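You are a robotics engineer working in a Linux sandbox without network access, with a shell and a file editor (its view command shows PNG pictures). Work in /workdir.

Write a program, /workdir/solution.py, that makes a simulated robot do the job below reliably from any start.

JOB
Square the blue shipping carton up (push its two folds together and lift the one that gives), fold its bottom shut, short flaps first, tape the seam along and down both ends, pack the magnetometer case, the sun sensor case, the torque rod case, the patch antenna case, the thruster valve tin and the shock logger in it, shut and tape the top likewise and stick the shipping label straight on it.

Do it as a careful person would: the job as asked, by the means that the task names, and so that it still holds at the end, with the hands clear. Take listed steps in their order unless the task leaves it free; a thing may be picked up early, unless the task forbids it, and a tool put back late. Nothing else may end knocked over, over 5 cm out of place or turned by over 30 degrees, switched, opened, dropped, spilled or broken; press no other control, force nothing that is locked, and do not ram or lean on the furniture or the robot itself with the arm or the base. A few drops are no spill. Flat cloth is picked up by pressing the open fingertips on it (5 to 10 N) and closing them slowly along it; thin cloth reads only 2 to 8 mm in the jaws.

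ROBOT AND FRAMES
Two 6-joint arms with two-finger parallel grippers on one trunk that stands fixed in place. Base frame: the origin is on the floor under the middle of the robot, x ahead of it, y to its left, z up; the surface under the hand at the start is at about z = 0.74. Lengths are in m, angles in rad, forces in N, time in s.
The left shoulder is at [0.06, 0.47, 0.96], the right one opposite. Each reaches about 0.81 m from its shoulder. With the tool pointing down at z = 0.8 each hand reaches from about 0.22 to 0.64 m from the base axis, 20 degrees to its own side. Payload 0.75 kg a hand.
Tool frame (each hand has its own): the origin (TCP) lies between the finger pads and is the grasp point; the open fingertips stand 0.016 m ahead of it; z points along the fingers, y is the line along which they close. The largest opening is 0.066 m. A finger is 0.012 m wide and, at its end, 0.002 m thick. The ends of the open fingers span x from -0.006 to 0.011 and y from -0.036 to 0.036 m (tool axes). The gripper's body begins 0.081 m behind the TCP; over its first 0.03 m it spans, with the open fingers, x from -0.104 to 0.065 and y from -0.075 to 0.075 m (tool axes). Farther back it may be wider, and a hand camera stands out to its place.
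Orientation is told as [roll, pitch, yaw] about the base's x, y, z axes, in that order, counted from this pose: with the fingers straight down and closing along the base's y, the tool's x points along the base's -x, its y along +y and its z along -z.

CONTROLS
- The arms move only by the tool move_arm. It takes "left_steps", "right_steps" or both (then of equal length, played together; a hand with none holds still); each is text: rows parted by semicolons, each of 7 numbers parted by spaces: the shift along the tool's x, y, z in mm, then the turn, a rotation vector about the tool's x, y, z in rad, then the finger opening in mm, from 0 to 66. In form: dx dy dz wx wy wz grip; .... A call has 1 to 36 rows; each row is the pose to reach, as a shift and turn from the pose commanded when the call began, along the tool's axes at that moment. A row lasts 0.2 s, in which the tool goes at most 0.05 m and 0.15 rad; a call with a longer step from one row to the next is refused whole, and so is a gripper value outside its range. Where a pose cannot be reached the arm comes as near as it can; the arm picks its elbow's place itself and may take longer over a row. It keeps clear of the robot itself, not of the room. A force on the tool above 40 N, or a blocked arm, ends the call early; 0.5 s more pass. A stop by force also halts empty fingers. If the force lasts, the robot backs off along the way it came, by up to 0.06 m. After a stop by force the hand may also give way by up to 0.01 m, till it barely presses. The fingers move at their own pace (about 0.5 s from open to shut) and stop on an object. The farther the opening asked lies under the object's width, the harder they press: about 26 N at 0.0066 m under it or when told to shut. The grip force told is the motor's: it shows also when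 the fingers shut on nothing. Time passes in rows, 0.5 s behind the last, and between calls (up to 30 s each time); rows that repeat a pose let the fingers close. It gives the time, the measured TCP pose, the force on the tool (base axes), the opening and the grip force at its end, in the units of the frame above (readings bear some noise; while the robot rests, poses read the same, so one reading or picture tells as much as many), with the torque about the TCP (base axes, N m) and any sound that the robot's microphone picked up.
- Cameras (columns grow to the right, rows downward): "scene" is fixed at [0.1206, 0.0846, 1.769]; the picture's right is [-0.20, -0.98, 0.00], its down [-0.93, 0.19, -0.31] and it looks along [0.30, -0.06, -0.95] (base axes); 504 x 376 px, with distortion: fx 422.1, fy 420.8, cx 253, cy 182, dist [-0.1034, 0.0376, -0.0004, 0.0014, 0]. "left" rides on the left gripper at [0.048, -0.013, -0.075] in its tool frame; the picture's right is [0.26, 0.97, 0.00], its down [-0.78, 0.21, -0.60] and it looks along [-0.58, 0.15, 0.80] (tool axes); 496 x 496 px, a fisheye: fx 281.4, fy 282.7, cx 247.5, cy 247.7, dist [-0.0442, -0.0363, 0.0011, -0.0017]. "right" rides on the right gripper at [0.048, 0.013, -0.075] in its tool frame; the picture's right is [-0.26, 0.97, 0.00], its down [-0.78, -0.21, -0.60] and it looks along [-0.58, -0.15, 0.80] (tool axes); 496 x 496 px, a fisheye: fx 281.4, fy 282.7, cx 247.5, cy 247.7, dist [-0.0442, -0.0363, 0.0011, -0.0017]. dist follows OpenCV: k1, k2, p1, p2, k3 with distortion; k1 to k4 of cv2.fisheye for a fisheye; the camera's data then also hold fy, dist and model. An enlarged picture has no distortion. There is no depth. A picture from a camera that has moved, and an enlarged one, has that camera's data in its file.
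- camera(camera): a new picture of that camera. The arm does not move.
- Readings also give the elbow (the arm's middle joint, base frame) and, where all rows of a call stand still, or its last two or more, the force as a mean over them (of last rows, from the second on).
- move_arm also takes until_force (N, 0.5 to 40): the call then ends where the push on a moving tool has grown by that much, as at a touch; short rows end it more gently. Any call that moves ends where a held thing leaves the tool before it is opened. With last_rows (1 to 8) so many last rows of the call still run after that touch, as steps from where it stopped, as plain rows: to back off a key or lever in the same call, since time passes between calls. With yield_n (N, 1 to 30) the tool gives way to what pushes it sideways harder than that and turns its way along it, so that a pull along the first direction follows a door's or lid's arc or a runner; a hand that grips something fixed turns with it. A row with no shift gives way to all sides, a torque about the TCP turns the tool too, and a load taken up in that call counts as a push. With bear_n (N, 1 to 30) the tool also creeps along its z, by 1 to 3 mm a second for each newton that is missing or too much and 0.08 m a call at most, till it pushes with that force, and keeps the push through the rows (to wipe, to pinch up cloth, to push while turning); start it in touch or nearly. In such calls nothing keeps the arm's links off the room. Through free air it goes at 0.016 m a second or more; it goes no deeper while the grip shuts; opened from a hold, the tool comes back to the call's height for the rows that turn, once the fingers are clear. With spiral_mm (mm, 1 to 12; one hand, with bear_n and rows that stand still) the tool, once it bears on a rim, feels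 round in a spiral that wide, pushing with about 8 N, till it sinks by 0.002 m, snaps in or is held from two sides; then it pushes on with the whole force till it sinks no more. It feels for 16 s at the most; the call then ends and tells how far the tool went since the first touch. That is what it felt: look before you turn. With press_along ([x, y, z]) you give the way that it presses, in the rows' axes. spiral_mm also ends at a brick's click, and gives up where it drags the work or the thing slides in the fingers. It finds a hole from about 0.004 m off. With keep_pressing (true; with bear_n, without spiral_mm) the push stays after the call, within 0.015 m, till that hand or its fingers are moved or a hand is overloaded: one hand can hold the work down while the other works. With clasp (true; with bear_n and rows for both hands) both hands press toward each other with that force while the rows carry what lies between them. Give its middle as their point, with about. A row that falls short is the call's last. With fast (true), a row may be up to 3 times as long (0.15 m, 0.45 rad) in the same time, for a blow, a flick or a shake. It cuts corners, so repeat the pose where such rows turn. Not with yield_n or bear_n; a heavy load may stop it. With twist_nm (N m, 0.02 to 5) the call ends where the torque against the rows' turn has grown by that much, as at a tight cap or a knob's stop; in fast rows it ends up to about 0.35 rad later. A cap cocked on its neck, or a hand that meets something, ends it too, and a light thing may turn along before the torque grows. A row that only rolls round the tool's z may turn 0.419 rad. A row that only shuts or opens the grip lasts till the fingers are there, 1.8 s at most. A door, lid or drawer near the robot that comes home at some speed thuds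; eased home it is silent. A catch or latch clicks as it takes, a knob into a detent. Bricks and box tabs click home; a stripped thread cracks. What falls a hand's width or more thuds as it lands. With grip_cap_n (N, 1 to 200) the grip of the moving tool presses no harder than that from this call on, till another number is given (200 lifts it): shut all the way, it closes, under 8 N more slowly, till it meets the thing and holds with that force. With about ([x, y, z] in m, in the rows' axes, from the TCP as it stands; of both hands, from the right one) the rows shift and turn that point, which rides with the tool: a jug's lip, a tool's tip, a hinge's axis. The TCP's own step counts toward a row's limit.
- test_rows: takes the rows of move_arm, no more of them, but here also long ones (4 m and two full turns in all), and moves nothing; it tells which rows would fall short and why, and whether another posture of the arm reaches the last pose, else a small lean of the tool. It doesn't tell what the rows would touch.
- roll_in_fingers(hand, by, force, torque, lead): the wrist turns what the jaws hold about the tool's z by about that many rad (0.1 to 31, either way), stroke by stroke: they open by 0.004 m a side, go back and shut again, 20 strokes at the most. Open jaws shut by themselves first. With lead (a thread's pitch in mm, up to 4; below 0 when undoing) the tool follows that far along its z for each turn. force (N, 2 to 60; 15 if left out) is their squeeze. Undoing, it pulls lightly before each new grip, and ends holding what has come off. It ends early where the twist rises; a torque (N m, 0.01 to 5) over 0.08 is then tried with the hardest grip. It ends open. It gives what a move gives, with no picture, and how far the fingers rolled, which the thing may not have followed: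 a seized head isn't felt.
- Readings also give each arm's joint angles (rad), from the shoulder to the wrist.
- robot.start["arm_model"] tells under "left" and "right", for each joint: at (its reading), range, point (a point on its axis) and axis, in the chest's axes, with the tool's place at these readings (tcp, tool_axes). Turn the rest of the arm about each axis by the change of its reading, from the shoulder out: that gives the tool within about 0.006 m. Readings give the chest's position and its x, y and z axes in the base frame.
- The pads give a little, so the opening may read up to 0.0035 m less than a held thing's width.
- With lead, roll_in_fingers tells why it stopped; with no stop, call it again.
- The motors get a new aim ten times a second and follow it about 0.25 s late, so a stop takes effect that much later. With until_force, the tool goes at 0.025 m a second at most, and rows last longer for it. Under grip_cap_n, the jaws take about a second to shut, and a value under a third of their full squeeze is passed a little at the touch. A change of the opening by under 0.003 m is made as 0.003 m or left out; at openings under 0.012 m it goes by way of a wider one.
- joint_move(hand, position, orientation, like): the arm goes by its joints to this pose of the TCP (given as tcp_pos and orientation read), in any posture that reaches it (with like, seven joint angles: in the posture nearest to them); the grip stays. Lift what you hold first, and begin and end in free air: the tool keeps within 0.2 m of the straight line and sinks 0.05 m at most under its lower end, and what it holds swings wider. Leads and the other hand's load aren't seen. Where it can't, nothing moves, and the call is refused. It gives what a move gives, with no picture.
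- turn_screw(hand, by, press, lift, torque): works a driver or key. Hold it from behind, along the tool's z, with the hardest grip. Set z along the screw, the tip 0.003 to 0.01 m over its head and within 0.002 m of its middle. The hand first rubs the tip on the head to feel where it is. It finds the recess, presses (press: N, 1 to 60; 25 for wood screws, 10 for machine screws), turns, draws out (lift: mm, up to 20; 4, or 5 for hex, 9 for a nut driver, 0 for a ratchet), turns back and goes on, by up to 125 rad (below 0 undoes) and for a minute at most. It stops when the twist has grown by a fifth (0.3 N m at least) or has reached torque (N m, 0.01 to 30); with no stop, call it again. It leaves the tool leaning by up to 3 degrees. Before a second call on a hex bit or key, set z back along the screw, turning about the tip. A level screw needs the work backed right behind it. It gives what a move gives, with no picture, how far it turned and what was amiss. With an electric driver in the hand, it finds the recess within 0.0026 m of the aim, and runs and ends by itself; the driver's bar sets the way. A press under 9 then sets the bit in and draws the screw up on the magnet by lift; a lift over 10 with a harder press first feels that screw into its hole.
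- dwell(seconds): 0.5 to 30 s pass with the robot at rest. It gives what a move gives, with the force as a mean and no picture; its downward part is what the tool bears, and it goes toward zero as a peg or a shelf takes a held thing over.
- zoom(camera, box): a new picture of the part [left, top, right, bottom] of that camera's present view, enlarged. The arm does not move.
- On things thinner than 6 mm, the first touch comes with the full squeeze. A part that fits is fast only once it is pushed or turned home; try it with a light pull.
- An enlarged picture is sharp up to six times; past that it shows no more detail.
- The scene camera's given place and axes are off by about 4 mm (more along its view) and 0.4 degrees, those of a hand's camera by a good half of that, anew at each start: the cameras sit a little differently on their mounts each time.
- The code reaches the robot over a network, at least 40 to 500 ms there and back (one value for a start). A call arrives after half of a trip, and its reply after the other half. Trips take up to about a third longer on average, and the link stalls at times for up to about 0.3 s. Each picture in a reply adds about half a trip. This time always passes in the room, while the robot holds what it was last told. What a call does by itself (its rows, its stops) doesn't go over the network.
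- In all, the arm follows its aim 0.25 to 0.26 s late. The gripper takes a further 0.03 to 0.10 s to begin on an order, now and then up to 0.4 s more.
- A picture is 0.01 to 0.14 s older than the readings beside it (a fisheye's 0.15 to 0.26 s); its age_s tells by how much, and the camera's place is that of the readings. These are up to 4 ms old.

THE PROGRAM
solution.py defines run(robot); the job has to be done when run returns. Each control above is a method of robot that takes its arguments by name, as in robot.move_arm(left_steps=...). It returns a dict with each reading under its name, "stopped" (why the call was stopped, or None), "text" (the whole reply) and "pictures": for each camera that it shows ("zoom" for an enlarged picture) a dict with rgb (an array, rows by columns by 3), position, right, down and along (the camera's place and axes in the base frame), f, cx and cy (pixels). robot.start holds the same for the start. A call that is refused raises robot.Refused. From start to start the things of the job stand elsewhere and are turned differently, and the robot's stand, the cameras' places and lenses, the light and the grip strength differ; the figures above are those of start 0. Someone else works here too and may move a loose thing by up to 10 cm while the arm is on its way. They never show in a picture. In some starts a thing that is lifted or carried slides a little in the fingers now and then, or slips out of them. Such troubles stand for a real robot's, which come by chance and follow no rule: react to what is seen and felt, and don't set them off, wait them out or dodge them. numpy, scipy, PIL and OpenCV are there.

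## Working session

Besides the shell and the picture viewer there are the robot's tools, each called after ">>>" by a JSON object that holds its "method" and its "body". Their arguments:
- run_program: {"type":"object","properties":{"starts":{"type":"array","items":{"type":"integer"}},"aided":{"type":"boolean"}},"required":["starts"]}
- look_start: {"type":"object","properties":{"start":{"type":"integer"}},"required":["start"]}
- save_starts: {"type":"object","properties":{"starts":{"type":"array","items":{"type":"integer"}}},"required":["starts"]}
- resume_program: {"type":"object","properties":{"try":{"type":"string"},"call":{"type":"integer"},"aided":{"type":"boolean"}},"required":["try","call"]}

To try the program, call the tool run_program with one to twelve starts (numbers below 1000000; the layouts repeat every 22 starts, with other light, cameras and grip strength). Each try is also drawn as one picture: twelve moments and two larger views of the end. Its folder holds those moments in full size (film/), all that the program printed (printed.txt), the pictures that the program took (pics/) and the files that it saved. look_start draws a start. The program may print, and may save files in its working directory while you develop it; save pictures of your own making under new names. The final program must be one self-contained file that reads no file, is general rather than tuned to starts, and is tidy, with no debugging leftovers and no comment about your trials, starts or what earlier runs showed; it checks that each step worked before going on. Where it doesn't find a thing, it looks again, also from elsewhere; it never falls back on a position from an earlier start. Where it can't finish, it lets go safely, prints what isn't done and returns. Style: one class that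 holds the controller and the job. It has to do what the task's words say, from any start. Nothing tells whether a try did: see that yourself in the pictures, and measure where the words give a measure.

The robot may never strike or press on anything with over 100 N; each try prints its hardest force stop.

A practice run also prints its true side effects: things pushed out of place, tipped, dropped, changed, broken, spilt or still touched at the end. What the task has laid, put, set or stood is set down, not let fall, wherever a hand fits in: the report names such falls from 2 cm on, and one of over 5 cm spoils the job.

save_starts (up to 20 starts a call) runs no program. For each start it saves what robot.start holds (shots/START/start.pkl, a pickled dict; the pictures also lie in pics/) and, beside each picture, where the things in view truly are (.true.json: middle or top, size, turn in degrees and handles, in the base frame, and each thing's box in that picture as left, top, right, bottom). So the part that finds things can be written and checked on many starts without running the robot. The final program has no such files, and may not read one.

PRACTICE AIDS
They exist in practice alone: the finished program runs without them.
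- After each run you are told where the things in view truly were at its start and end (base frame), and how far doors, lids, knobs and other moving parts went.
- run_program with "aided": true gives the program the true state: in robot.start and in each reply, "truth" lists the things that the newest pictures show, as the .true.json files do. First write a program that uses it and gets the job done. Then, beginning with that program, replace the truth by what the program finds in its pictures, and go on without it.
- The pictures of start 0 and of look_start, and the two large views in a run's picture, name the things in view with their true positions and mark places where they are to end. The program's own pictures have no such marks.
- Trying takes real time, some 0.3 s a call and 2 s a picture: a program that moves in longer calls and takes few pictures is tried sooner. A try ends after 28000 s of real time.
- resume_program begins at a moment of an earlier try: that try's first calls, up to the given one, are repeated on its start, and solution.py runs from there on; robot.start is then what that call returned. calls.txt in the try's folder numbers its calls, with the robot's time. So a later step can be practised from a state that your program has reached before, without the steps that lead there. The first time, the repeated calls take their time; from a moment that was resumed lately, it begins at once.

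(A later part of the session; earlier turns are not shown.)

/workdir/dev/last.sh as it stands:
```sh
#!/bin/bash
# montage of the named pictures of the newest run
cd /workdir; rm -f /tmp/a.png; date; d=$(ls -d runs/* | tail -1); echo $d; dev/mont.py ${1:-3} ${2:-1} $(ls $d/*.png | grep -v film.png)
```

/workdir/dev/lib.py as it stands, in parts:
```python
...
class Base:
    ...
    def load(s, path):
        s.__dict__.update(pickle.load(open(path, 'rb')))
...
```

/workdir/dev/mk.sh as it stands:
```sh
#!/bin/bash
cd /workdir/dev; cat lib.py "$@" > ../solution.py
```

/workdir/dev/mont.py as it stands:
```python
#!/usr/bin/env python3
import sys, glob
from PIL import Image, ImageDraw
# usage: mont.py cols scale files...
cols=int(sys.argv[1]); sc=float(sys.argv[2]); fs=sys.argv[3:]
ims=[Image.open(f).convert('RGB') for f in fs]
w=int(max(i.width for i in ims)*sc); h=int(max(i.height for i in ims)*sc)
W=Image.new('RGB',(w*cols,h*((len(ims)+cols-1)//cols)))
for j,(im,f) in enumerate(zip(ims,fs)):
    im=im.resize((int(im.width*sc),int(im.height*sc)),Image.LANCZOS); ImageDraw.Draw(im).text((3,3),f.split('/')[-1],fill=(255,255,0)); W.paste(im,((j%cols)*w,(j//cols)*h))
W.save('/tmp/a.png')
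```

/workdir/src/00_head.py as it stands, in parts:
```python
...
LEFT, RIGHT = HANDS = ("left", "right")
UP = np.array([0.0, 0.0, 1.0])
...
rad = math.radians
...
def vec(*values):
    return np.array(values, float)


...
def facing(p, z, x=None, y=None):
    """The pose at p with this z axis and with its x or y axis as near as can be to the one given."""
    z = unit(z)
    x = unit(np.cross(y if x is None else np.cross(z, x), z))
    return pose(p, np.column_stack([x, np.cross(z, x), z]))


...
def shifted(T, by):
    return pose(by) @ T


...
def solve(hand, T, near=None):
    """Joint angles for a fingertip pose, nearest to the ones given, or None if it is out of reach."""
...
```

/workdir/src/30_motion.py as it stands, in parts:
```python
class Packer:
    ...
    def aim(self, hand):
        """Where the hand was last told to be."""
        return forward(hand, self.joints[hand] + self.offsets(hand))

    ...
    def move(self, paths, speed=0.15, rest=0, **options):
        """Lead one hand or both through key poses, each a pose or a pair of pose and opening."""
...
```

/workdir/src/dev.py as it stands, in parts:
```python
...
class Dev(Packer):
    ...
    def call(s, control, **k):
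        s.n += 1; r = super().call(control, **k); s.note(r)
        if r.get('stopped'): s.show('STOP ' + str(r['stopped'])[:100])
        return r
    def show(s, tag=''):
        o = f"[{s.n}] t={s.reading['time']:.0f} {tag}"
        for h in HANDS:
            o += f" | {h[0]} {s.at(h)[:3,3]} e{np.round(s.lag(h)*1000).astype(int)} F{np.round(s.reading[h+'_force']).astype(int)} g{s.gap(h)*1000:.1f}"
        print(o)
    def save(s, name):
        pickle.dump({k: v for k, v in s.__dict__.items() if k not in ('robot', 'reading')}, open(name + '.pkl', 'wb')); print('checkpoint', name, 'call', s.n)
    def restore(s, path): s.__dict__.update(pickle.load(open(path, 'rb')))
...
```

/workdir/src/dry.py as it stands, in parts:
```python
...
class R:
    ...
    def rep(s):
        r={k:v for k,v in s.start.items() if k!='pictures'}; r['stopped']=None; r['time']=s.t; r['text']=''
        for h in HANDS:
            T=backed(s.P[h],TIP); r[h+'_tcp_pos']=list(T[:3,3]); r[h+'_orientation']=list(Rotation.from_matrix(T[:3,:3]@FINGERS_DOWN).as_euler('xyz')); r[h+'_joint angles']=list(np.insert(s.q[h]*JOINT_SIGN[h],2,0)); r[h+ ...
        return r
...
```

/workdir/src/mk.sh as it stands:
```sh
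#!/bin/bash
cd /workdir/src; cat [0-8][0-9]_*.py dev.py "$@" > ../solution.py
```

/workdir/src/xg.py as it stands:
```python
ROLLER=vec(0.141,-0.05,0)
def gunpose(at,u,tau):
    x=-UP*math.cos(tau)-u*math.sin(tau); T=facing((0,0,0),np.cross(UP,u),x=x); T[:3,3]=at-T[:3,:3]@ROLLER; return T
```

View /tmp/a.png

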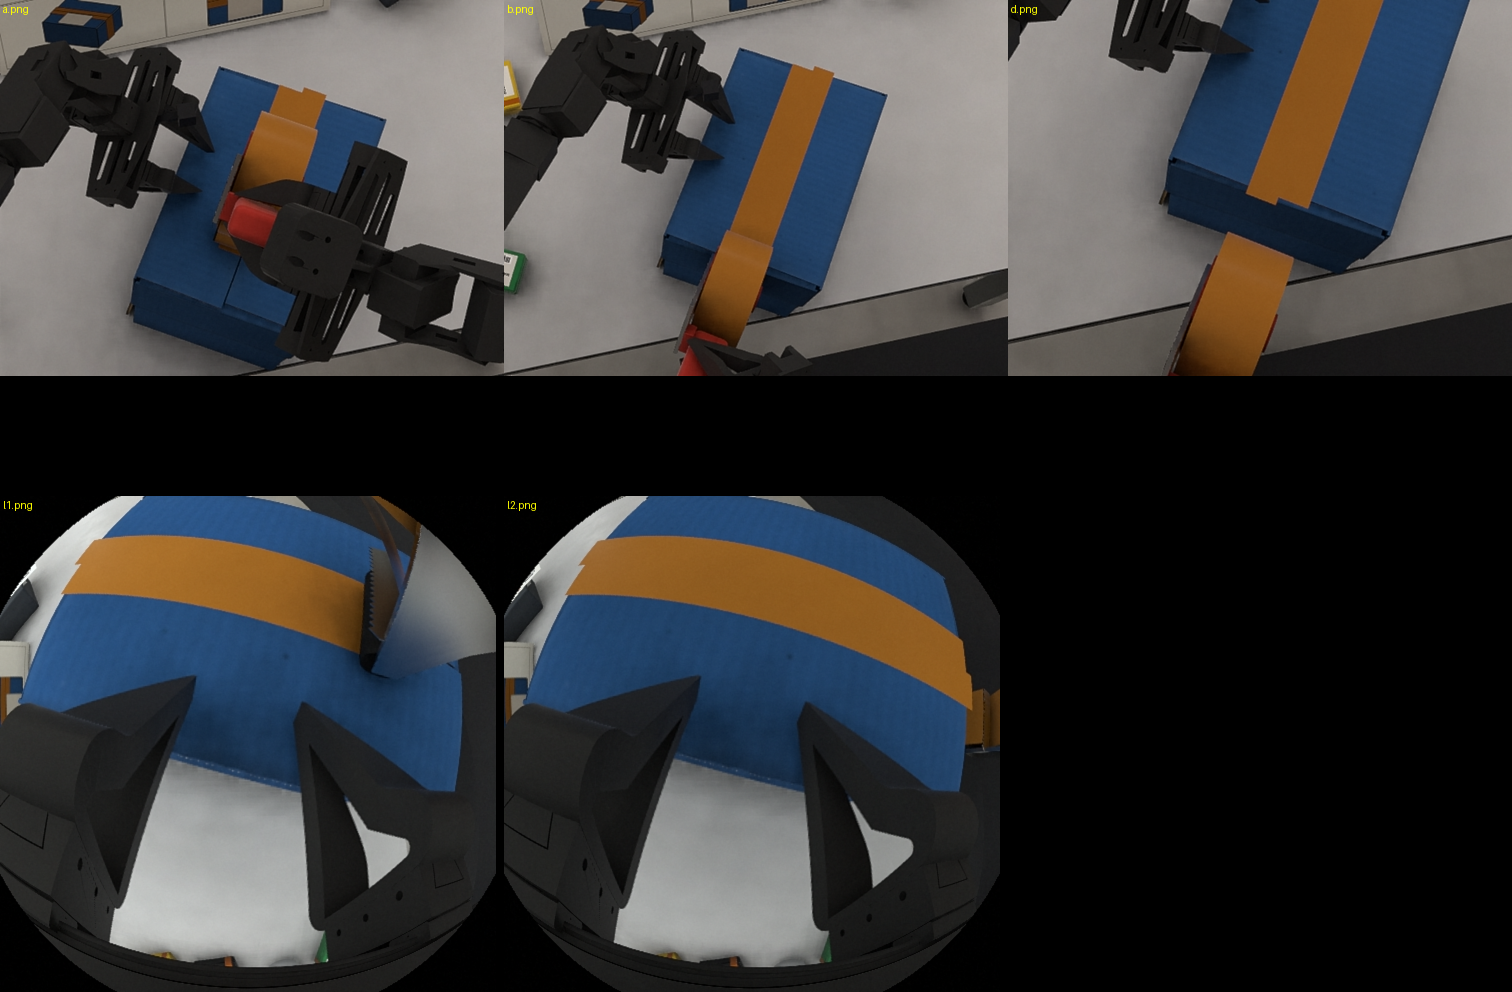

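```bash
cd /workdir; ls pics shots/2 shots/2/pics; python3 -c "
import json
for t in json.load(open('shots/2/pics/000_scene.true.json')) if isinstance(json.load(open('shots/2/pics/000_scene.true.json')),list) else [json.load(open('shots/2/pics/000_scene.true.json'))]: print(json.dumps(t)[:3500])
"; ls runs/00[2-9]*/*.png | head -50
```

```text
pics:

shots/2:
pics
start.pkl

shots/2/pics:
000_left.json
000_left.png
000_left.true.json
000_right.json
000_right.png
000_right.true.json
000_scene.json
000_scene.png
000_scene.true.json
{"time_s": 0.0, "things": [{"name": "blue shipping carton", "centre": [0.418, 0.073, 0.742], "size": [0.24, 0.101, 0.004], "yaw": -103.0, "tilt": 0, "foot_top_z": [0.74, 0.743]}, {"name": "magnetometer case", "centre": [0.372, 0.307, 0.754], "size": [0.075, 0.05, 0.028], "yaw": 64.0, "tilt": 0, "foot_top_z": [0.74, 0.768], "box": [172, 208, 205, 234]}, {"name": "blue shipping carton inside", "top": [0.374, 0.083, 0.828], "size": [0.228, 0.158], "yaw": -103.0}, {"name": "sun sensor case", "centre": [0.615, 0.26, 0.753], "size": [0.07, 0.045, 0.026], "yaw": -177.0, "tilt": 0, "foot_top_z": [0.74, 0.766], "box": [181, 122, 202, 150]}, {"name": "torque rod case", "centre": [0.668, 0.43, 0.754], "size": [0.1, 0.028, 0.028], "yaw": -19.0, "tilt": 0, "foot_top_z": [0.74, 0.768], "box": [123, 114, 141, 149]}, {"name": "patch antenna case", "centre": [0.534, 0.288, 0.751], "size": [0.055, 0.052, 0.022], "yaw": 175.0, "tilt": 0, "foot_top_z": [0.74, 0.762], "box": [177, 154, 197, 176]}, {"name": "thruster valve tin", "centre": [0.454, 0.323, 0.756], "size": [0.048, 0.048, 0.032], "yaw": -95.0, "tilt": 0, "foot_top_z": [0.74, 0.772], "box": [169, 184, 187, 203]}, {"name": "shock logger", "centre": [0.411, 0.509, 0.75], "size": [0.06, 0.036, 0.02], "yaw":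 -163.0, "tilt": 0, "foot_top_z": [0.74, 0.76], "box": [104, 209, 125, 235]}, {"name": "shipping label", "centre": [0.696, -0.345, 0.815], "size": [0.076, 0.114, 0.0], "yaw": -66.0, "tilt": 0, "foot_top_z": [0.814, 0.816], "box": [367, 45, 412, 85]}, {"name": "blue shipping carton back bottom flap", "centre": [0.288, -0.072, 0.752], "handles": [[0.246, -0.102, 0.752]], "moves": "turns", "axis": [-0.22, -0.97, 0.0], "pivot": [0.33, -0.082, 0.752], "now": 0.0, "shut_open": [90.0, 0.0], "box": [289, 206, 377, 240]}, {"name": "blue shipping carton back wall", "centre": [0.38, -0.093, 0.752], "moves": "turns", "axis": [-0.97, 0.22, 0.0], "pivot": [0.353, -0.21, 0.75], "now": 178.0, "shut_open": [90.0, 0.0], "box": [287, 171, 376, 209]}, {"name": "blue shipping carton front bottom flap", "centre": [0.326, 0.094, 0.742], "handles": [[0.301, 0.139, 0.742]], "moves": "turns", "axis": [0.22, 0.97, 0.0], "pivot": [0.368, 0.084, 0.742], "now": 0.0, "shut_open": [90.0, 0.0], "box": [226, 207, 313, 239]}, {"name": "blue shipping carton left bottom flap", "centre": [0.338, 0.127, 0.749], "handles": [[0.298, 0.108, 0.75]], "moves": "turns", "axis": [-0.22, -0.97, 0.03], "pivot": [0.38, 0.117, 0.749], "now": 0.0, "shut_open": [90.0, 0.0], "box": [226, 205, 287, 236]}, {"name": "blue shipping carton back top flap", "centre": [0.471, -0.114, 0.752], "handles": [[0.505, -0.122, 0.752]], "moves": "turns", "axis": [0.22, 0.97, 0.0], "pivot": [0.429, -0.104, 0.752], "now": 0.0, "shut_open": [90.0, 0.0], "box": [289, 142, 343, 171]}, {"name": "blue shipping carton left wall", "centre": [0.426, 0.107, 0.749], "moves": "turns", "axis": [-0.97, 0.22, 0.0], "pivot": [0.407, 0.024, 0.75], "now": 2.0, "shut_open": [90.0, 0.0], "box": [226, 171, 288, 205]}, {"name": "blue shipping carton front top flap",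 "centre": [0.509, 0.052, 0.742], "handles": [[0.543, 0.044, 0.742]], "moves": "turns", "axis": [-0.22, -0.97, 0.0], "pivot": [0.467, 0.061, 0.742], "now": 0.0, "shut_open": [90.0, 0.0], "box": [229, 143, 289, 172]}]}
runs/002_start7/carton.png
runs/002_start7/film.png
runs/002_start7/gun.png
runs/002_start7/label.png
runs/002_start7/sign.png
runs/002_start7/sign1.png
runs/002_start7/sign2.png
runs/002_start7/sign3.png
runs/002_start7/sign4.png
runs/003_start7/a.png
runs/003_start7/b.png
runs/003_start7/c.png
runs/003_start7/d.png
runs/003_start7/e.png
runs/003_start7/film.png
runs/003_start7/g.png
runs/004_start7/a.png
runs/004_start7/b.png
runs/004_start7/c.png
runs/004_start7/d.png
runs/004_start7/e.png
runs/004_start7/f.png
runs/004_start7/film.png
runs/005_start0/film.png
runs/006_start0/a.png
runs/006_start0/b.png
runs/006_start0/c.png
runs/006_start0/d.png
runs/006_start0/film.png
runs/007_start0/a.png
runs/007_start0/b.png
runs/007_start0/c.png
runs/007_start0/film.png
runs/008_start0/a.png
runs/008_start0/b.png
runs/008_start0/c.png
runs/008_start0/film.png
runs/009_start0/a0.png
runs/009_start0/a1.png
runs/009_start0/a2.png
runs/009_start0/a3.png
runs/009_start0/a4.png
runs/009_start0/film.png
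```

```bash
cd /workdir; python3 dev/mont.py 3 1 runs/002_start7/{sign,sign1,sign2,sign3,sign4,gun}.png
```

```text
(no output)
```

View /tmp/a.png

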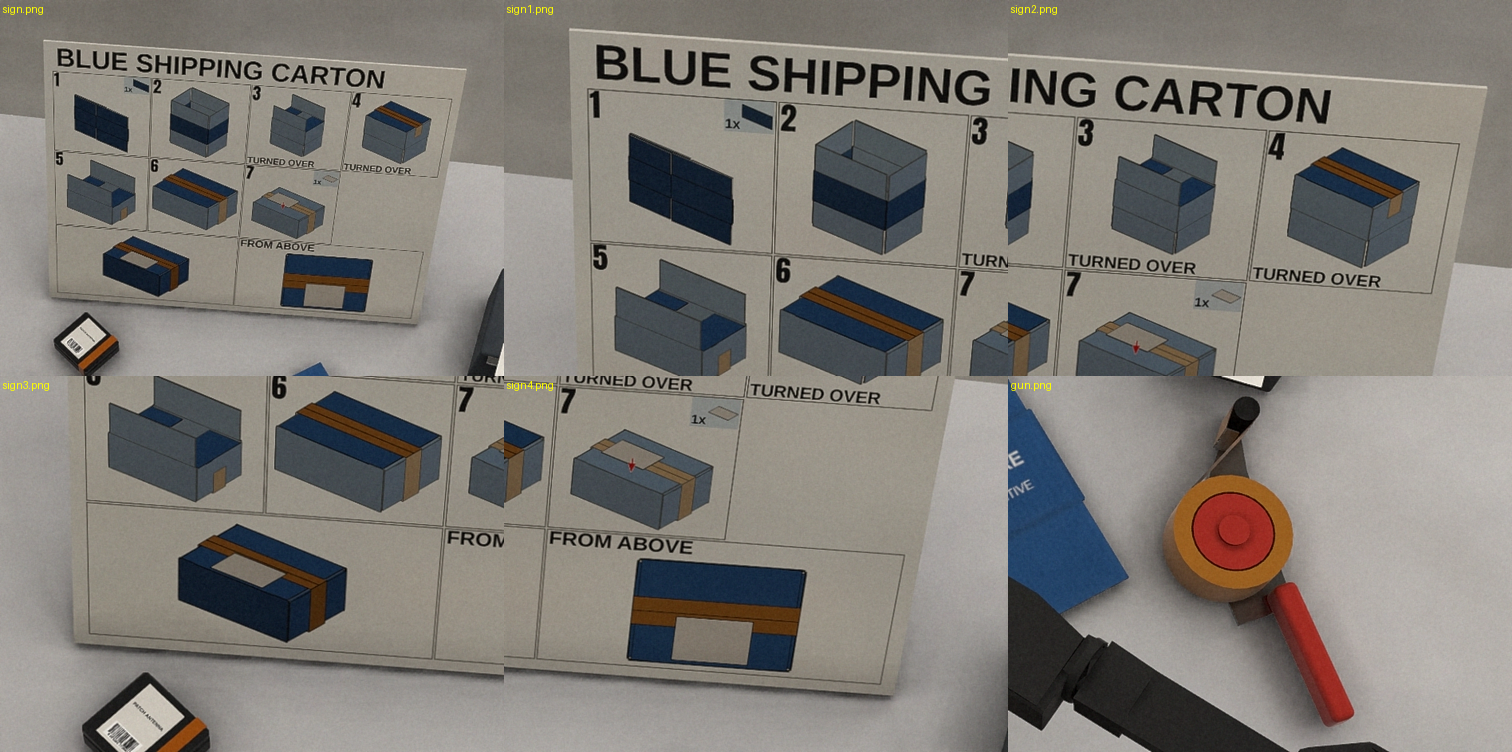

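View /workdir/runs/042_start2/film.png

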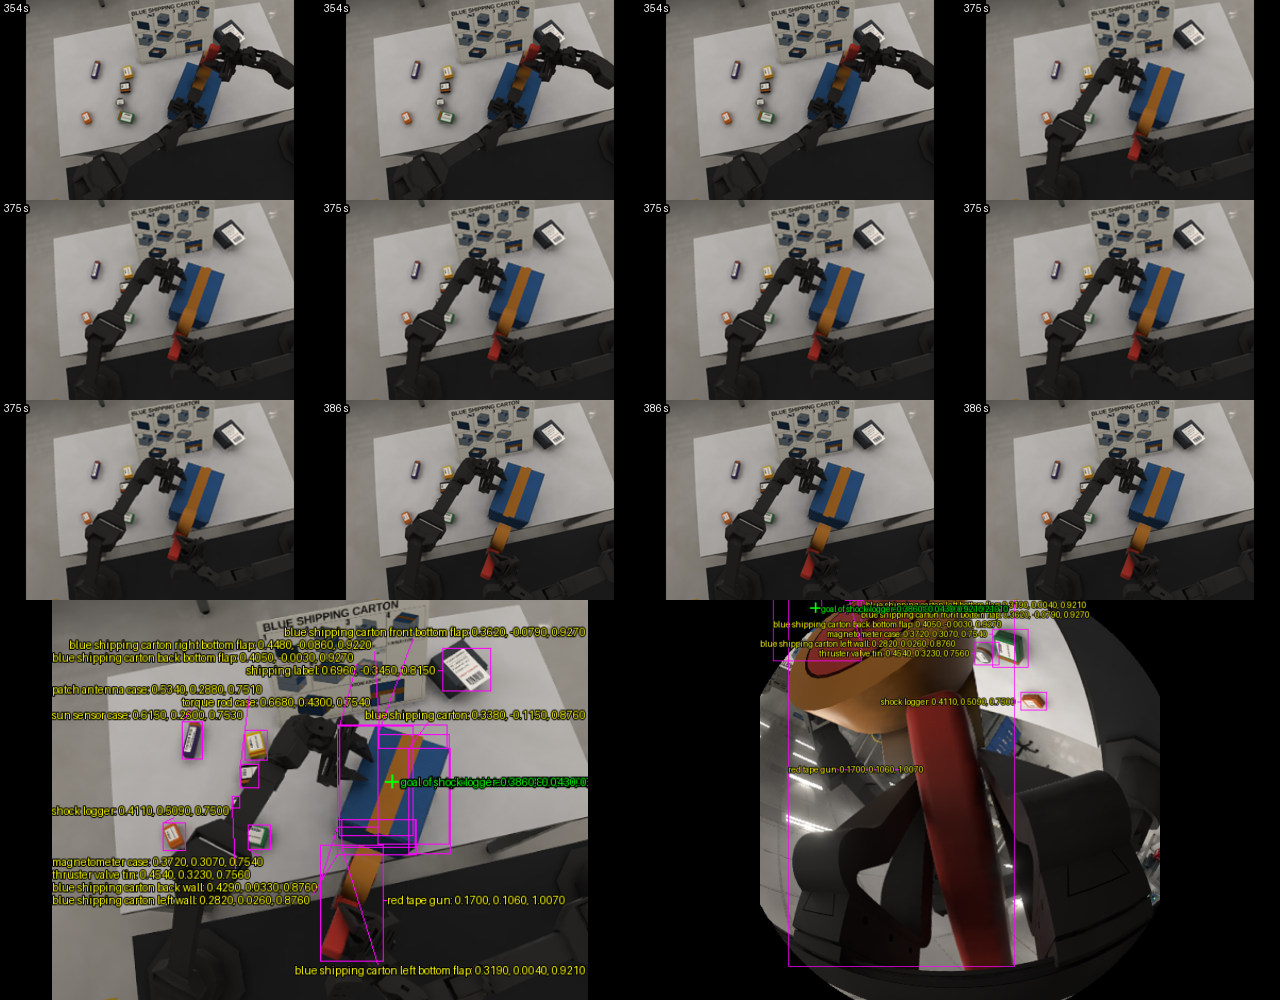

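```bash
cd /workdir/src; cat > x6.py <<'E'
def run(robot):
    s = Dev(robot); s.restore('/workdir/runs/042_start2/t3.pkl'); C, u = s.C, s.u; w = -np.cross(UP, u)
    W = lambda a, b, t=0: gunpose(C + u * a + UP * b - w * 0.002, u, rad(t)) @ s.H
    s.move({RIGHT: W(0.14, -0.025, 45)}, speed=0.04)
    for a in (0.128, 0.122, 0.116, 0.112): s.move({RIGHT: W(a, -0.025, 45)}, speed=0.02); s.show()
    s.rep(None); print(s.reading['text'][-200:])
    s.move({RIGHT: W(0.19, -0.025, 45)}, speed=0.05); s.rep('a', C + u * 0.12, 0.1)
    s.move({RIGHT: [W(0.14, -0.005, 45)]}, speed=0.05)
    s.move({RIGHT: [W(0.114, -0.005, 45)]}, speed=0.02); s.show()
    s.move({RIGHT: [W(0.114, -0.06, 45)]}, speed=0.02); s.rep(None); print(s.reading['text'][-200:])
    s.move({RIGHT: W(0.19, -0.05, 45)}, speed=0.05); s.rep('b', C + u * 0.12, 0.1); s.save('t4')
E
./mk.sh xg.py x6.py; ./dry.py 2 /workdir/runs/042_start2/t3.pkl | tail -3
```

```text
b carton ([0.338, -0.115, 0.876], -34.0, 90) lw=92 rw=92 bw=88 ltf=-0 rbf=91 lbf=93 bbf=90 btf=0 rtf=0 fbf=90 ftf=1 gun ([0.17, 0.106, 1.007], -35.0, 89)
checkpoint t4 call 242
dry ok 18.8
```

>>> {"method": "resume_program", "body": {"try": "042_start2", "call": 228, "aided": true}}

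```text
start 2: the program ran to its end; ended at 406 s after 14 calls; force stops 0; side effects: ship carton back bottom is still touched; ship gun is still touched; picture: runs/043_start2/film.png
truly, at the start (base frame, m): blue shipping carton middle [0.418, 0.073, 0.742], turned -103.0 degrees; magnetometer case middle [0.372, 0.307, 0.754], turned 64.0 degrees; blue shipping carton inside top [0.374, 0.083, 0.828], turned -103.0 degrees; sun sensor case middle [0.615, 0.26, 0.753], turned -177.0 degrees; torque rod case middle [0.668, 0.43, 0.754], turned -19.0 degrees; patch antenna case middle [0.534, 0.288, 0.751], turned 175.0 degrees; thruster valve tin middle [0.454, 0.323, 0.756], turned -95.0 degrees; shock logger middle [0.411, 0.509, 0.75], turned -163.0 degrees; shipping label middle [0.696, -0.345, 0.815], turned -66.0 degrees; blue shipping carton back bottom flap middle [0.288, -0.072, 0.752], turned to 0.0 degrees (shut 90.0, open 0.0); blue shipping carton back wall middle [0.38, -0.093, 0.752], turned to 178.0 degrees (shut 90.0, open 0.0); blue shipping carton front bottom flap middle [0.326, 0.094, 0.742], turned to 0.0 degrees (shut 90.0, open 0.0); blue shipping carton left bottom flap middle [0.338, 0.127, 0.749], turned to 0.0 degrees (shut 90.0, open 0.0); blue shipping carton back top flap middle [0.471, -0.114, 0.752], turned to 0.0 degrees (shut 90.0, open 0.0); blue shipping carton left wall middle [0.426, 0.107, 0.749], turned to 2.0 degrees (shut 90.0, open 0.0); blue shipping carton front top flap middle [0.509, 0.052, 0.742], turned to 0.0 degrees (shut 90.0, open 0.0)
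truly, at the end (base frame, m): blue shipping carton middle [0.339, -0.115, 0.876], turned -33.0 degrees; magnetometer case middle [0.372, 0.307, 0.754], turned 64.0 degrees; blue shipping carton inside top [0.387, -0.043, 0.921], turned -33.0 degrees; sun sensor case middle [0.615, 0.26, 0.753], turned -177.0 degrees; torque rod case middle [0.668, 0.43, 0.754], turned -19.0 degrees; patch antenna case middle [0.534, 0.288, 0.751], turned 175.0 degrees; thruster valve tin middle [0.454, 0.323, 0.756], turned -95.0 degrees; shock logger middle [0.411, 0.509, 0.75], turned -163.0 degrees; shipping label middle [0.696, -0.345, 0.815], turned -66.0 degrees; blue shipping carton back bottom flap middle [0.406, -0.003, 0.927], turned to 90.3 degrees (shut 90.0, open 0.0); blue shipping carton back wall middle [0.43, 0.033, 0.876], turned to 87.9 degrees (shut 90.0, open 0.0); red tape gun middle [0.168, 0.105, 1.006], turned -37.0 degrees; blue shipping carton left bottom flap middle [0.32, 0.004, 0.921], turned to 92.6 degrees (shut 90.0, open 0.0); blue shipping carton right bottom flap middle [0.449, -0.086, 0.922], turned to 91.2 degrees (shut 90.0, open 0.0); blue shipping carton front bottom flap middle [0.363, -0.079, 0.927], turned to 89.9 degrees (shut 90.0, open 0.0); blue shipping carton left wall middle [0.283, 0.026, 0.876], turned to 92.1 degrees (shut 90.0, open 0.0)
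truly, parts that move: blue shipping carton back bottom flap turns from 90 (shut) to 0 (open) degrees: 0 at the start, 0 to 90.3 on the way, 90.3 at the end; blue shipping carton back wall turns from 90 (shut) to 0 (open) degrees: 178 at the start, 87.9 to 178 on the way, 87.9 at the end; blue shipping carton front bottom flap turns from 90 (shut) to 0 (open) degrees: 0 at the start, 0 to 90.3 on the way, 89.9 at the end; blue shipping carton left bottom flap turns from 90 (shut) to 0 (open) degrees: 0 at the start, 0 to 92.7 on the way, 92.6 at the end; blue shipping carton back top flap turns from 90 (shut) to 0 (open) degrees: 0 at the start, 0 to 0 on the way, 0 at the end; blue shipping carton left wall turns from 90 (shut) to 0 (open) degrees: 2 at the start, 2 to 92.1 on the way, 92.1 at the end; blue shipping carton front top flap turns from 90 (shut) to 0 (open) degrees: 0 at the start, 0 to 0 on the way, 0 at the end; blue shipping carton right bottom flap turns from 90 (shut) to 0 (open) degrees: 91.3 at the start, 91.2 to 91.3 on the way, 91.2 at the end
[230] t=390  | l [0.423 0.011 0.933] e[ 0 -2 14] F[-4  3 11] g40.1 | r [0.197 0.114 1.056] e[-2  1 -2] F[-1 10 -4] g21.7
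[231] t=391  | l [0.423 0.011 0.933] e[ 0 -2 14] F[-2  2 12] g40.1 | r [0.198 0.112 1.057] e[-5  3 -2] F[-3 10 -3] g21.7
[232] t=392  | l [0.423 0.011 0.933] e[ 0 -2 14] F[-2  2 11] g40.0 | r [0.199 0.11  1.058] e[-9  4  0] F[-6 12 -2] g21.7
[233] t=393  | l [0.424 0.011 0.933] e[ 0 -2 14] F[-1  2 12] g39.9 | r [0.2   0.108 1.06 ] e[-11   4   1] F[-4  7 -4] g21.8
[233] t=393  | l [0.424 0.011 0.933] e[ 0 -2 14] F[-1  2 12] g39.9 | r [0.2   0.108 1.06 ] e[-11   4   1] F[-4  7 -4] g21.8
 carton ([0.338, -0.115, 0.876], -34.0, 90) lw=92 rw=92 bw=88 ltf=-0 rbf=91 lbf=93 bbf=90 btf=0 rtf=0 fbf=90 ftf=1 gun ([0.226, 0.068, 1.031], -34.0, 89)
-0.284, 1.2029]
right joints allow a turn about the tool's z of: [2.443, -3.665]
chest position: [-0.0003, 0.0001, 0.9602]
chest axes: [[1.0, 0.0, 0.0002], [0.0, 1.0, -0.0001], [-0.0002, 0.0001, 1.0]]
[235] t=396  | l [0.424 0.011 0.933] e[ 0 -2 14] F[-3  2 12] g40.1 | r [0.145 0.147 1.059] e[-2  0  0] F[  3 -11  -8] g21.8
a carton ([0.338, -0.115, 0.876], -34.0, 90) lw=92 rw=92 bw=88 ltf=-0 rbf=91 lbf=93 bbf=90 btf=0 rtf=0 fbf=90 ftf=1 gun ([0.17, 0.106, 1.031], -35.0, 89)
[238] t=400  | l [0.424 0.011 0.933] e[ 0 -2 14] F[-1  2 11] g40.0 | r [0.202 0.109 1.076] e[-8  4 -2] F[-3 12 -3] g21.8
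[239] t=403  | l [0.425 0.011 0.933] e[ 1 -2 14] F[ 0  1 11] g39.7 | r [0.2   0.109 1.027] e[-10   4   4] F[-6  5  3] g21.9
 carton ([0.339, -0.115, 0.876], -33.0, 90) lw=92 rw=92 bw=88 ltf=-0 rbf=91 lbf=93 bbf=90 btf=0 rtf=0 fbf=90 ftf=1 gun ([0.225, 0.069, 0.999], -35.0, 89)
ight joints allow a turn about the tool's z of: [2.269, -3.665]
chest position: [-0.0003, 0.0001, 0.9602]
chest axes: [[1.0, 0.0, 0.0003], [0.0, 1.0, -0.0001], [-0.0003, 0.0001, 1.0]]
heard: rip, snap
[241] t=406  | l [0.425 0.011 0.933] e[ 1 -2 14] F[-2  2 12] g40.0 | r [0.144 0.147 1.034] e[-3  0  0] F[ 2 -9 -5] g21.9
b carton ([0.339, -0.115, 0.876], -33.0, 90) lw=92 rw=92 bw=88 ltf=-0 rbf=91 lbf=93 bbf=90 btf=0 rtf=0 fbf=90 ftf=1 gun ([0.168, 0.105, 1.006], -37.0, 88)
checkpoint t4 call 242
```

```bash
/workdir/dev/last.sh 2 1
```

```text
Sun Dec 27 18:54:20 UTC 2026
runs/043_start2
```

View /tmp/a.png

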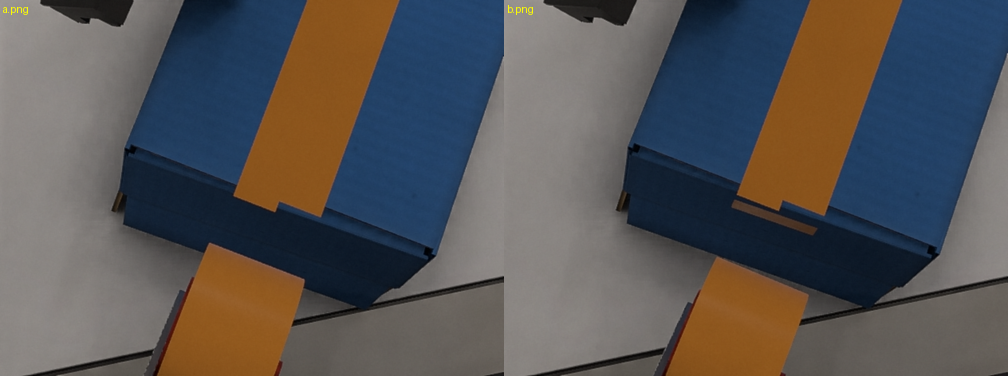

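```bash
cd /workdir/src; python3 - <<'E'
import re
s=open('dev.py').read()
s=s.replace("        if r.get('stopped')","        if 'heard' in r.get('text', ''): print('   ', s.n, r['text'][r['text'].index('heard'):][:80].strip())\n        if r.get('stopped')")
open('dev.py','w').write(s)
E
cat > x6.py <<'E'
def run(robot):
    s = Dev(robot); s.restore('/workdir/runs/042_start2/t3.pkl'); C, u = s.C, s.u; w = -np.cross(UP, u)
    W = lambda a, b, t=0: gunpose(C + u * a + UP * b - w * 0.002, u, rad(t)) @ s.H
    t = 60
    s.move({RIGHT: [W(0.17, 0.0, t), W(0.135, 0.0, t)]}, speed=0.05)
    s.move({RIGHT: [W(0.116, 0.0, t)]}, speed=0.02); s.show()
    for b in range(8, 65, 8):
        s.move({RIGHT: [W(0.116, -b / 1000, t)]}, speed=0.02); s.show(str(b))
    print([k for k in s.reading]); s.rep(None)
    s.move({RIGHT: W(0.19, -0.05, t)}, speed=0.05); s.rep('b', C + u * 0.125 - UP * 0.03, 0.06); s.save('t4')
E
./mk.sh xg.py x6.py; ./dry.py 2 /workdir/runs/042_start2/t3.pkl | tail -3
```

```text
b carton ([0.338, -0.115, 0.876], -34.0, 90) lw=92 rw=92 bw=88 ltf=-0 rbf=91 lbf=93 bbf=90 btf=0 rtf=0 fbf=90 ftf=1 gun ([0.17, 0.106, 1.007], -35.0, 89)
checkpoint t4 call 241
dry ok 16.1
```

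>>> {"method": "resume_program", "body": {"try": "042_start2", "call": 228, "aided": true}}

```text
start 2: the program ran to its end; ended at 403 s after 13 calls; force stops 0; side effects: ship carton back bottom is still touched; ship gun is still touched; picture: runs/044_start2/film.png
truly, at the start (base frame, m): blue shipping carton middle [0.418, 0.073, 0.742], turned -103.0 degrees; magnetometer case middle [0.372, 0.307, 0.754], turned 64.0 degrees; blue shipping carton inside top [0.374, 0.083, 0.828], turned -103.0 degrees; sun sensor case middle [0.615, 0.26, 0.753], turned -177.0 degrees; torque rod case middle [0.668, 0.43, 0.754], turned -19.0 degrees; patch antenna case middle [0.534, 0.288, 0.751], turned 175.0 degrees; thruster valve tin middle [0.454, 0.323, 0.756], turned -95.0 degrees; shock logger middle [0.411, 0.509, 0.75], turned -163.0 degrees; shipping label middle [0.696, -0.345, 0.815], turned -66.0 degrees; blue shipping carton back bottom flap middle [0.288, -0.072, 0.752], turned to 0.0 degrees (shut 90.0, open 0.0); blue shipping carton back wall middle [0.38, -0.093, 0.752], turned to 178.0 degrees (shut 90.0, open 0.0); blue shipping carton front bottom flap middle [0.326, 0.094, 0.742], turned to 0.0 degrees (shut 90.0, open 0.0); blue shipping carton left bottom flap middle [0.338, 0.127, 0.749], turned to 0.0 degrees (shut 90.0, open 0.0); blue shipping carton back top flap middle [0.471, -0.114, 0.752], turned to 0.0 degrees (shut 90.0, open 0.0); blue shipping carton left wall middle [0.426, 0.107, 0.749], turned to 2.0 degrees (shut 90.0, open 0.0); blue shipping carton front top flap middle [0.509, 0.052, 0.742], turned to 0.0 degrees (shut 90.0, open 0.0)
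truly, at the end (base frame, m): blue shipping carton middle [0.339, -0.115, 0.876], turned -33.0 degrees; magnetometer case middle [0.372, 0.307, 0.754], turned 64.0 degrees; blue shipping carton inside top [0.387, -0.043, 0.921], turned -33.0 degrees; sun sensor case middle [0.615, 0.26, 0.753], turned -177.0 degrees; torque rod case middle [0.668, 0.43, 0.754], turned -19.0 degrees; patch antenna case middle [0.534, 0.288, 0.751], turned 175.0 degrees; thruster valve tin middle [0.454, 0.323, 0.756], turned -95.0 degrees; shock logger middle [0.411, 0.509, 0.75], turned -163.0 degrees; shipping label middle [0.696, -0.345, 0.815], turned -66.0 degrees; blue shipping carton back bottom flap middle [0.406, -0.003, 0.927], turned to 90.3 degrees (shut 90.0, open 0.0); blue shipping carton back wall middle [0.43, 0.033, 0.876], turned to 87.9 degrees (shut 90.0, open 0.0); red tape gun middle [0.144, 0.121, 0.983], turned -36.0 degrees; blue shipping carton left bottom flap middle [0.32, 0.004, 0.921], turned to 92.6 degrees (shut 90.0, open 0.0); blue shipping carton right bottom flap middle [0.449, -0.086, 0.922], turned to 91.2 degrees (shut 90.0, open 0.0); blue shipping carton front bottom flap middle [0.363, -0.079, 0.927], turned to 90.0 degrees (shut 90.0, open 0.0); blue shipping carton left wall middle [0.283, 0.026, 0.876], turned to 92.1 degrees (shut 90.0, open 0.0)
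truly, parts that move: blue shipping carton back bottom flap turns from 90 (shut) to 0 (open) degrees: 0 at the start, 0 to 90.3 on the way, 90.3 at the end; blue shipping carton back wall turns from 90 (shut) to 0 (open) degrees: 178 at the start, 87.9 to 178 on the way, 87.9 at the end; blue shipping carton front bottom flap turns from 90 (shut) to 0 (open) degrees: 0 at the start, 0 to 90.1 on the way, 90 at the end; blue shipping carton left bottom flap turns from 90 (shut) to 0 (open) degrees: 0 at the start, 0 to 92.6 on the way, 92.6 at the end; blue shipping carton back top flap turns from 90 (shut) to 0 (open) degrees: 0 at the start, 0 to 0 on the way, 0 at the end; blue shipping carton left wall turns from 90 (shut) to 0 (open) degrees: 2 at the start, 2 to 92.1 on the way, 92.1 at the end; blue shipping carton front top flap turns from 90 (shut) to 0 (open) degrees: 0 at the start, 0 to 0 on the way, 0 at the end; blue shipping carton right bottom flap turns from 90 (shut) to 0 (open) degrees: 91.3 at the start, 91.2 to 91.3 on the way, 91.2 at the end
    230 heard: rip
[230] t=390  | l [0.424 0.011 0.933] e[ 0 -2 14] F[-2  3 12] g39.9 | r [0.168 0.129 1.046] e[-10   3  -2] F[-5 14 -4] g21.8
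[231] t=392 8 | l [0.424 0.011 0.933] e[ 0 -2 14] F[-1  2 11] g39.9 | r [0.169 0.13  1.038] e[-9  3 -2] F[-4  3 -2] g21.8
[232] t=393 16 | l [0.424 0.011 0.933] e[ 0 -2 14] F[-2  2 12] g39.9 | r [0.169 0.129 1.031] e[-9  3 -2] F[-5  4 -2] g21.9
    233 heard: rip
[233] t=394 24 | l [0.424 0.011 0.933] e[ 0 -2 14] F[-1  1 12] g39.9 | r [0.169 0.129 1.021] e[-9  3 -3] F[-5  3 -2] g21.9
[234] t=395 32 | l [0.424 0.011 0.933] e[ 0 -2 14] F[-2  2 11] g39.9 | r [0.169 0.129 1.014] e[-9  2 -2] F[-4  4 -1] g21.9
[235] t=396 40 | l [0.424 0.011 0.933] e[ 0 -2 14] F[-1  2 12] g39.8 | r [0.169 0.128 1.007] e[-9  2 -2] F[-4  3  0] g21.9
[236] t=398 48 | l [0.424 0.011 0.933] e[ 1 -2 14] F[-1  2 12] g39.9 | r [0.169 0.129 0.999] e[-9  2 -2] F[-4  3 -2] g21.9
[237] t=399 56 | l [0.424 0.011 0.933] e[ 1 -2 14] F[-1  2 12] g39.9 | r [0.169 0.129 0.991] e[-9  3 -2] F[-5  3 -1] g21.9
[238] t=400 64 | l [0.424 0.011 0.933] e[ 1 -2 14] F[ 0  2 13] g39.9 | r [0.169 0.129 0.983] e[-9  3 -2] F[-5  4 -2] g21.9
['stopped', 'text', 'time', 'left_tcp_pos', 'left_orientation', 'left_force', 'left_ft_torque', 'left_finger_gap', 'left_grip_force', 'left_joint angles', 'left_elbow', 'right_tcp_pos', 'right_orientation', 'right_force', 'right_ft_torque', 'right_finger_gap', 'right_grip_force', 'right_joint angles', 'right_elbow', "right joints allow a turn about the tool's z of", 'chest position', 'chest axes', 'truth', 'pictures']
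[238] t=400  | l [0.424 0.011 0.933] e[ 1 -2 14] F[ 0  2 13] g39.9 | r [0.169 0.129 0.983] e[-9  3 -2] F[-5  4 -2] g21.9
 carton ([0.339, -0.115, 0.876], -33.0, 90) lw=92 rw=92 bw=88 ltf=-0 rbf=91 lbf=93 bbf=90 btf=0 rtf=0 fbf=90 ftf=1 gun ([0.199, 0.085, 0.966], -34.0, 89)
[240] t=402  | l [0.424 0.011 0.933] e[ 1 -2 15] F[ 0  2 11] g40.0 | r [0.116 0.166 0.998] e[-1 -2  0] F[  4 -12  -5] g21.9
b carton ([0.339, -0.115, 0.876], -33.0, 90) lw=92 rw=92 bw=88 ltf=-0 rbf=91 lbf=93 bbf=90 btf=0 rtf=0 fbf=90 ftf=1 gun ([0.144, 0.121, 0.983], -36.0, 89)
checkpoint t4 call 241
```

```bash
/workdir/dev/last.sh 2 1.5
```

```text
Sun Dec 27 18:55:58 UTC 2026
runs/044_start2
```

View /tmp/a.png

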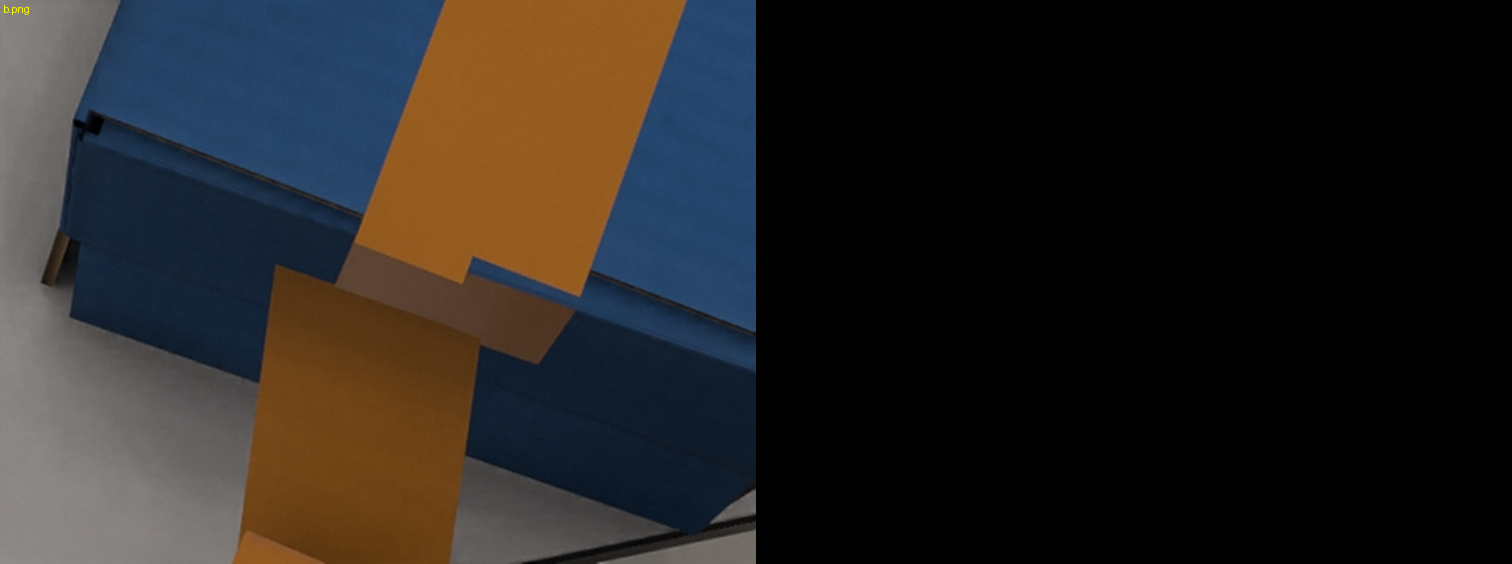

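```bash
cd /workdir/src; cat > x7.py <<'E'
def run(robot):
    s = Dev(robot); s.restore('/workdir/runs/044_start2/t4.pkl'); C, u = s.C, s.u; w = -np.cross(UP, u)
    W = lambda a, b, t=0: gunpose(C + u * a + UP * b - w * 0.002, u, rad(t)) @ s.H
    s.move({RIGHT: [W(0.135, -0.055, 60)]}, speed=0.05)
    s.move({RIGHT: [W(0.116, -0.055, 60)]}, speed=0.02); s.show()
    for t in range(55, 24, -5):
        s.move({RIGHT: [W(0.116 + max(0, 45 - t) * 0.0004, -0.055, t)]}, speed=0.02); s.show(str(t))
    s.move({RIGHT: W(0.19, -0.05, 45)}, speed=0.05); s.rep('b', C + u * 0.125 - UP * 0.03, 0.06)
    s.move({RIGHT: [W(0.19, 0.08, 45), W(0.0, 0.1, 10), W(-0.1, 0.1, 0)]}); s.move({LEFT: shifted(s.aim(LEFT), UP * 0.08)}); s.rep('c', C, 0.2)
    s.move({RIGHT: [shifted(s.aim(RIGHT), vec(-0.1, -0.25, 0))]})
    s.save('t5')
    for k, (p, z) in enumerate([(C - u * 0.17 + w * 0.07 + UP * 0.03, -UP * 0.8 - w * 0.5)]):
        try:
            s.move({LEFT: shifted(s.aim(LEFT), UP * 0.05)})
            T = facing(p, z, x=-u); print(solve(LEFT, T))
        except Failed as e: print(e)
E
./mk.sh xg.py x7.py; ./dry.py 2 /workdir/runs/044_start2/t4.pkl | tail -3
```

```text
[250] t=15 25 | l [0.425 0.013 0.923] e[2 0 5] F[ 0  0 -1] g66.0 | r [0.252 0.072 1.092] e[ 1 -5 34] F[0 0 0] g0.0
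[251] t=18  | l [0.425 0.013 0.923] e[2 0 5] F[ 0  0 -1] g66.0 | r [0.145 0.149 1.054] e[-1  1 20] F[0 0 0] g0.0
b carton ([0.339, -0.115, 0.876], -33.0, 90) lw=92 rw=92 bw=88 ltf=-0 rbf=91 lbf=93 bbf=90 btf=0 rtf=0 fbf=90 ftf=1 gun ([0.144, 0.121, 0.983], -36.0, 89)Traceback (most recent call last):
  File "/workdir/src/./dry.py", line 36, in <module>
    os.makedirs('/tmp/dry',exist_ok=True); os.chdir('/tmp/dry'); r=R(); M['run'](r); print('dry ok',r.t)
                                                                        ~~~~~~~~^^^
  File "/workdir/solution.py", line 336, in run
    s.move({RIGHT: [W(0.19, 0.08, 45), W(0.0, 0.1, 10), W(-0.1, 0.1, 0)]}); s.move({LEFT: shifted(s.aim(LEFT), UP * 0.08)}); s.rep('c', C, 0.2)
    ~~~~~~^^^^^^^^^^^^^^^^^^^^^^^^^^^^^^^^^^^^^^^^^^^^^^^^^^^^^^^^^^^^^^^^
  File "/workdir/solution.py", line 274, in move
    raise Failed(f"the {hand} hand can't reach {np.round(T[:3, 3], 2)}")
<run_path>.Failed: the right hand can't reach [0.15 0.15 1.16]
```

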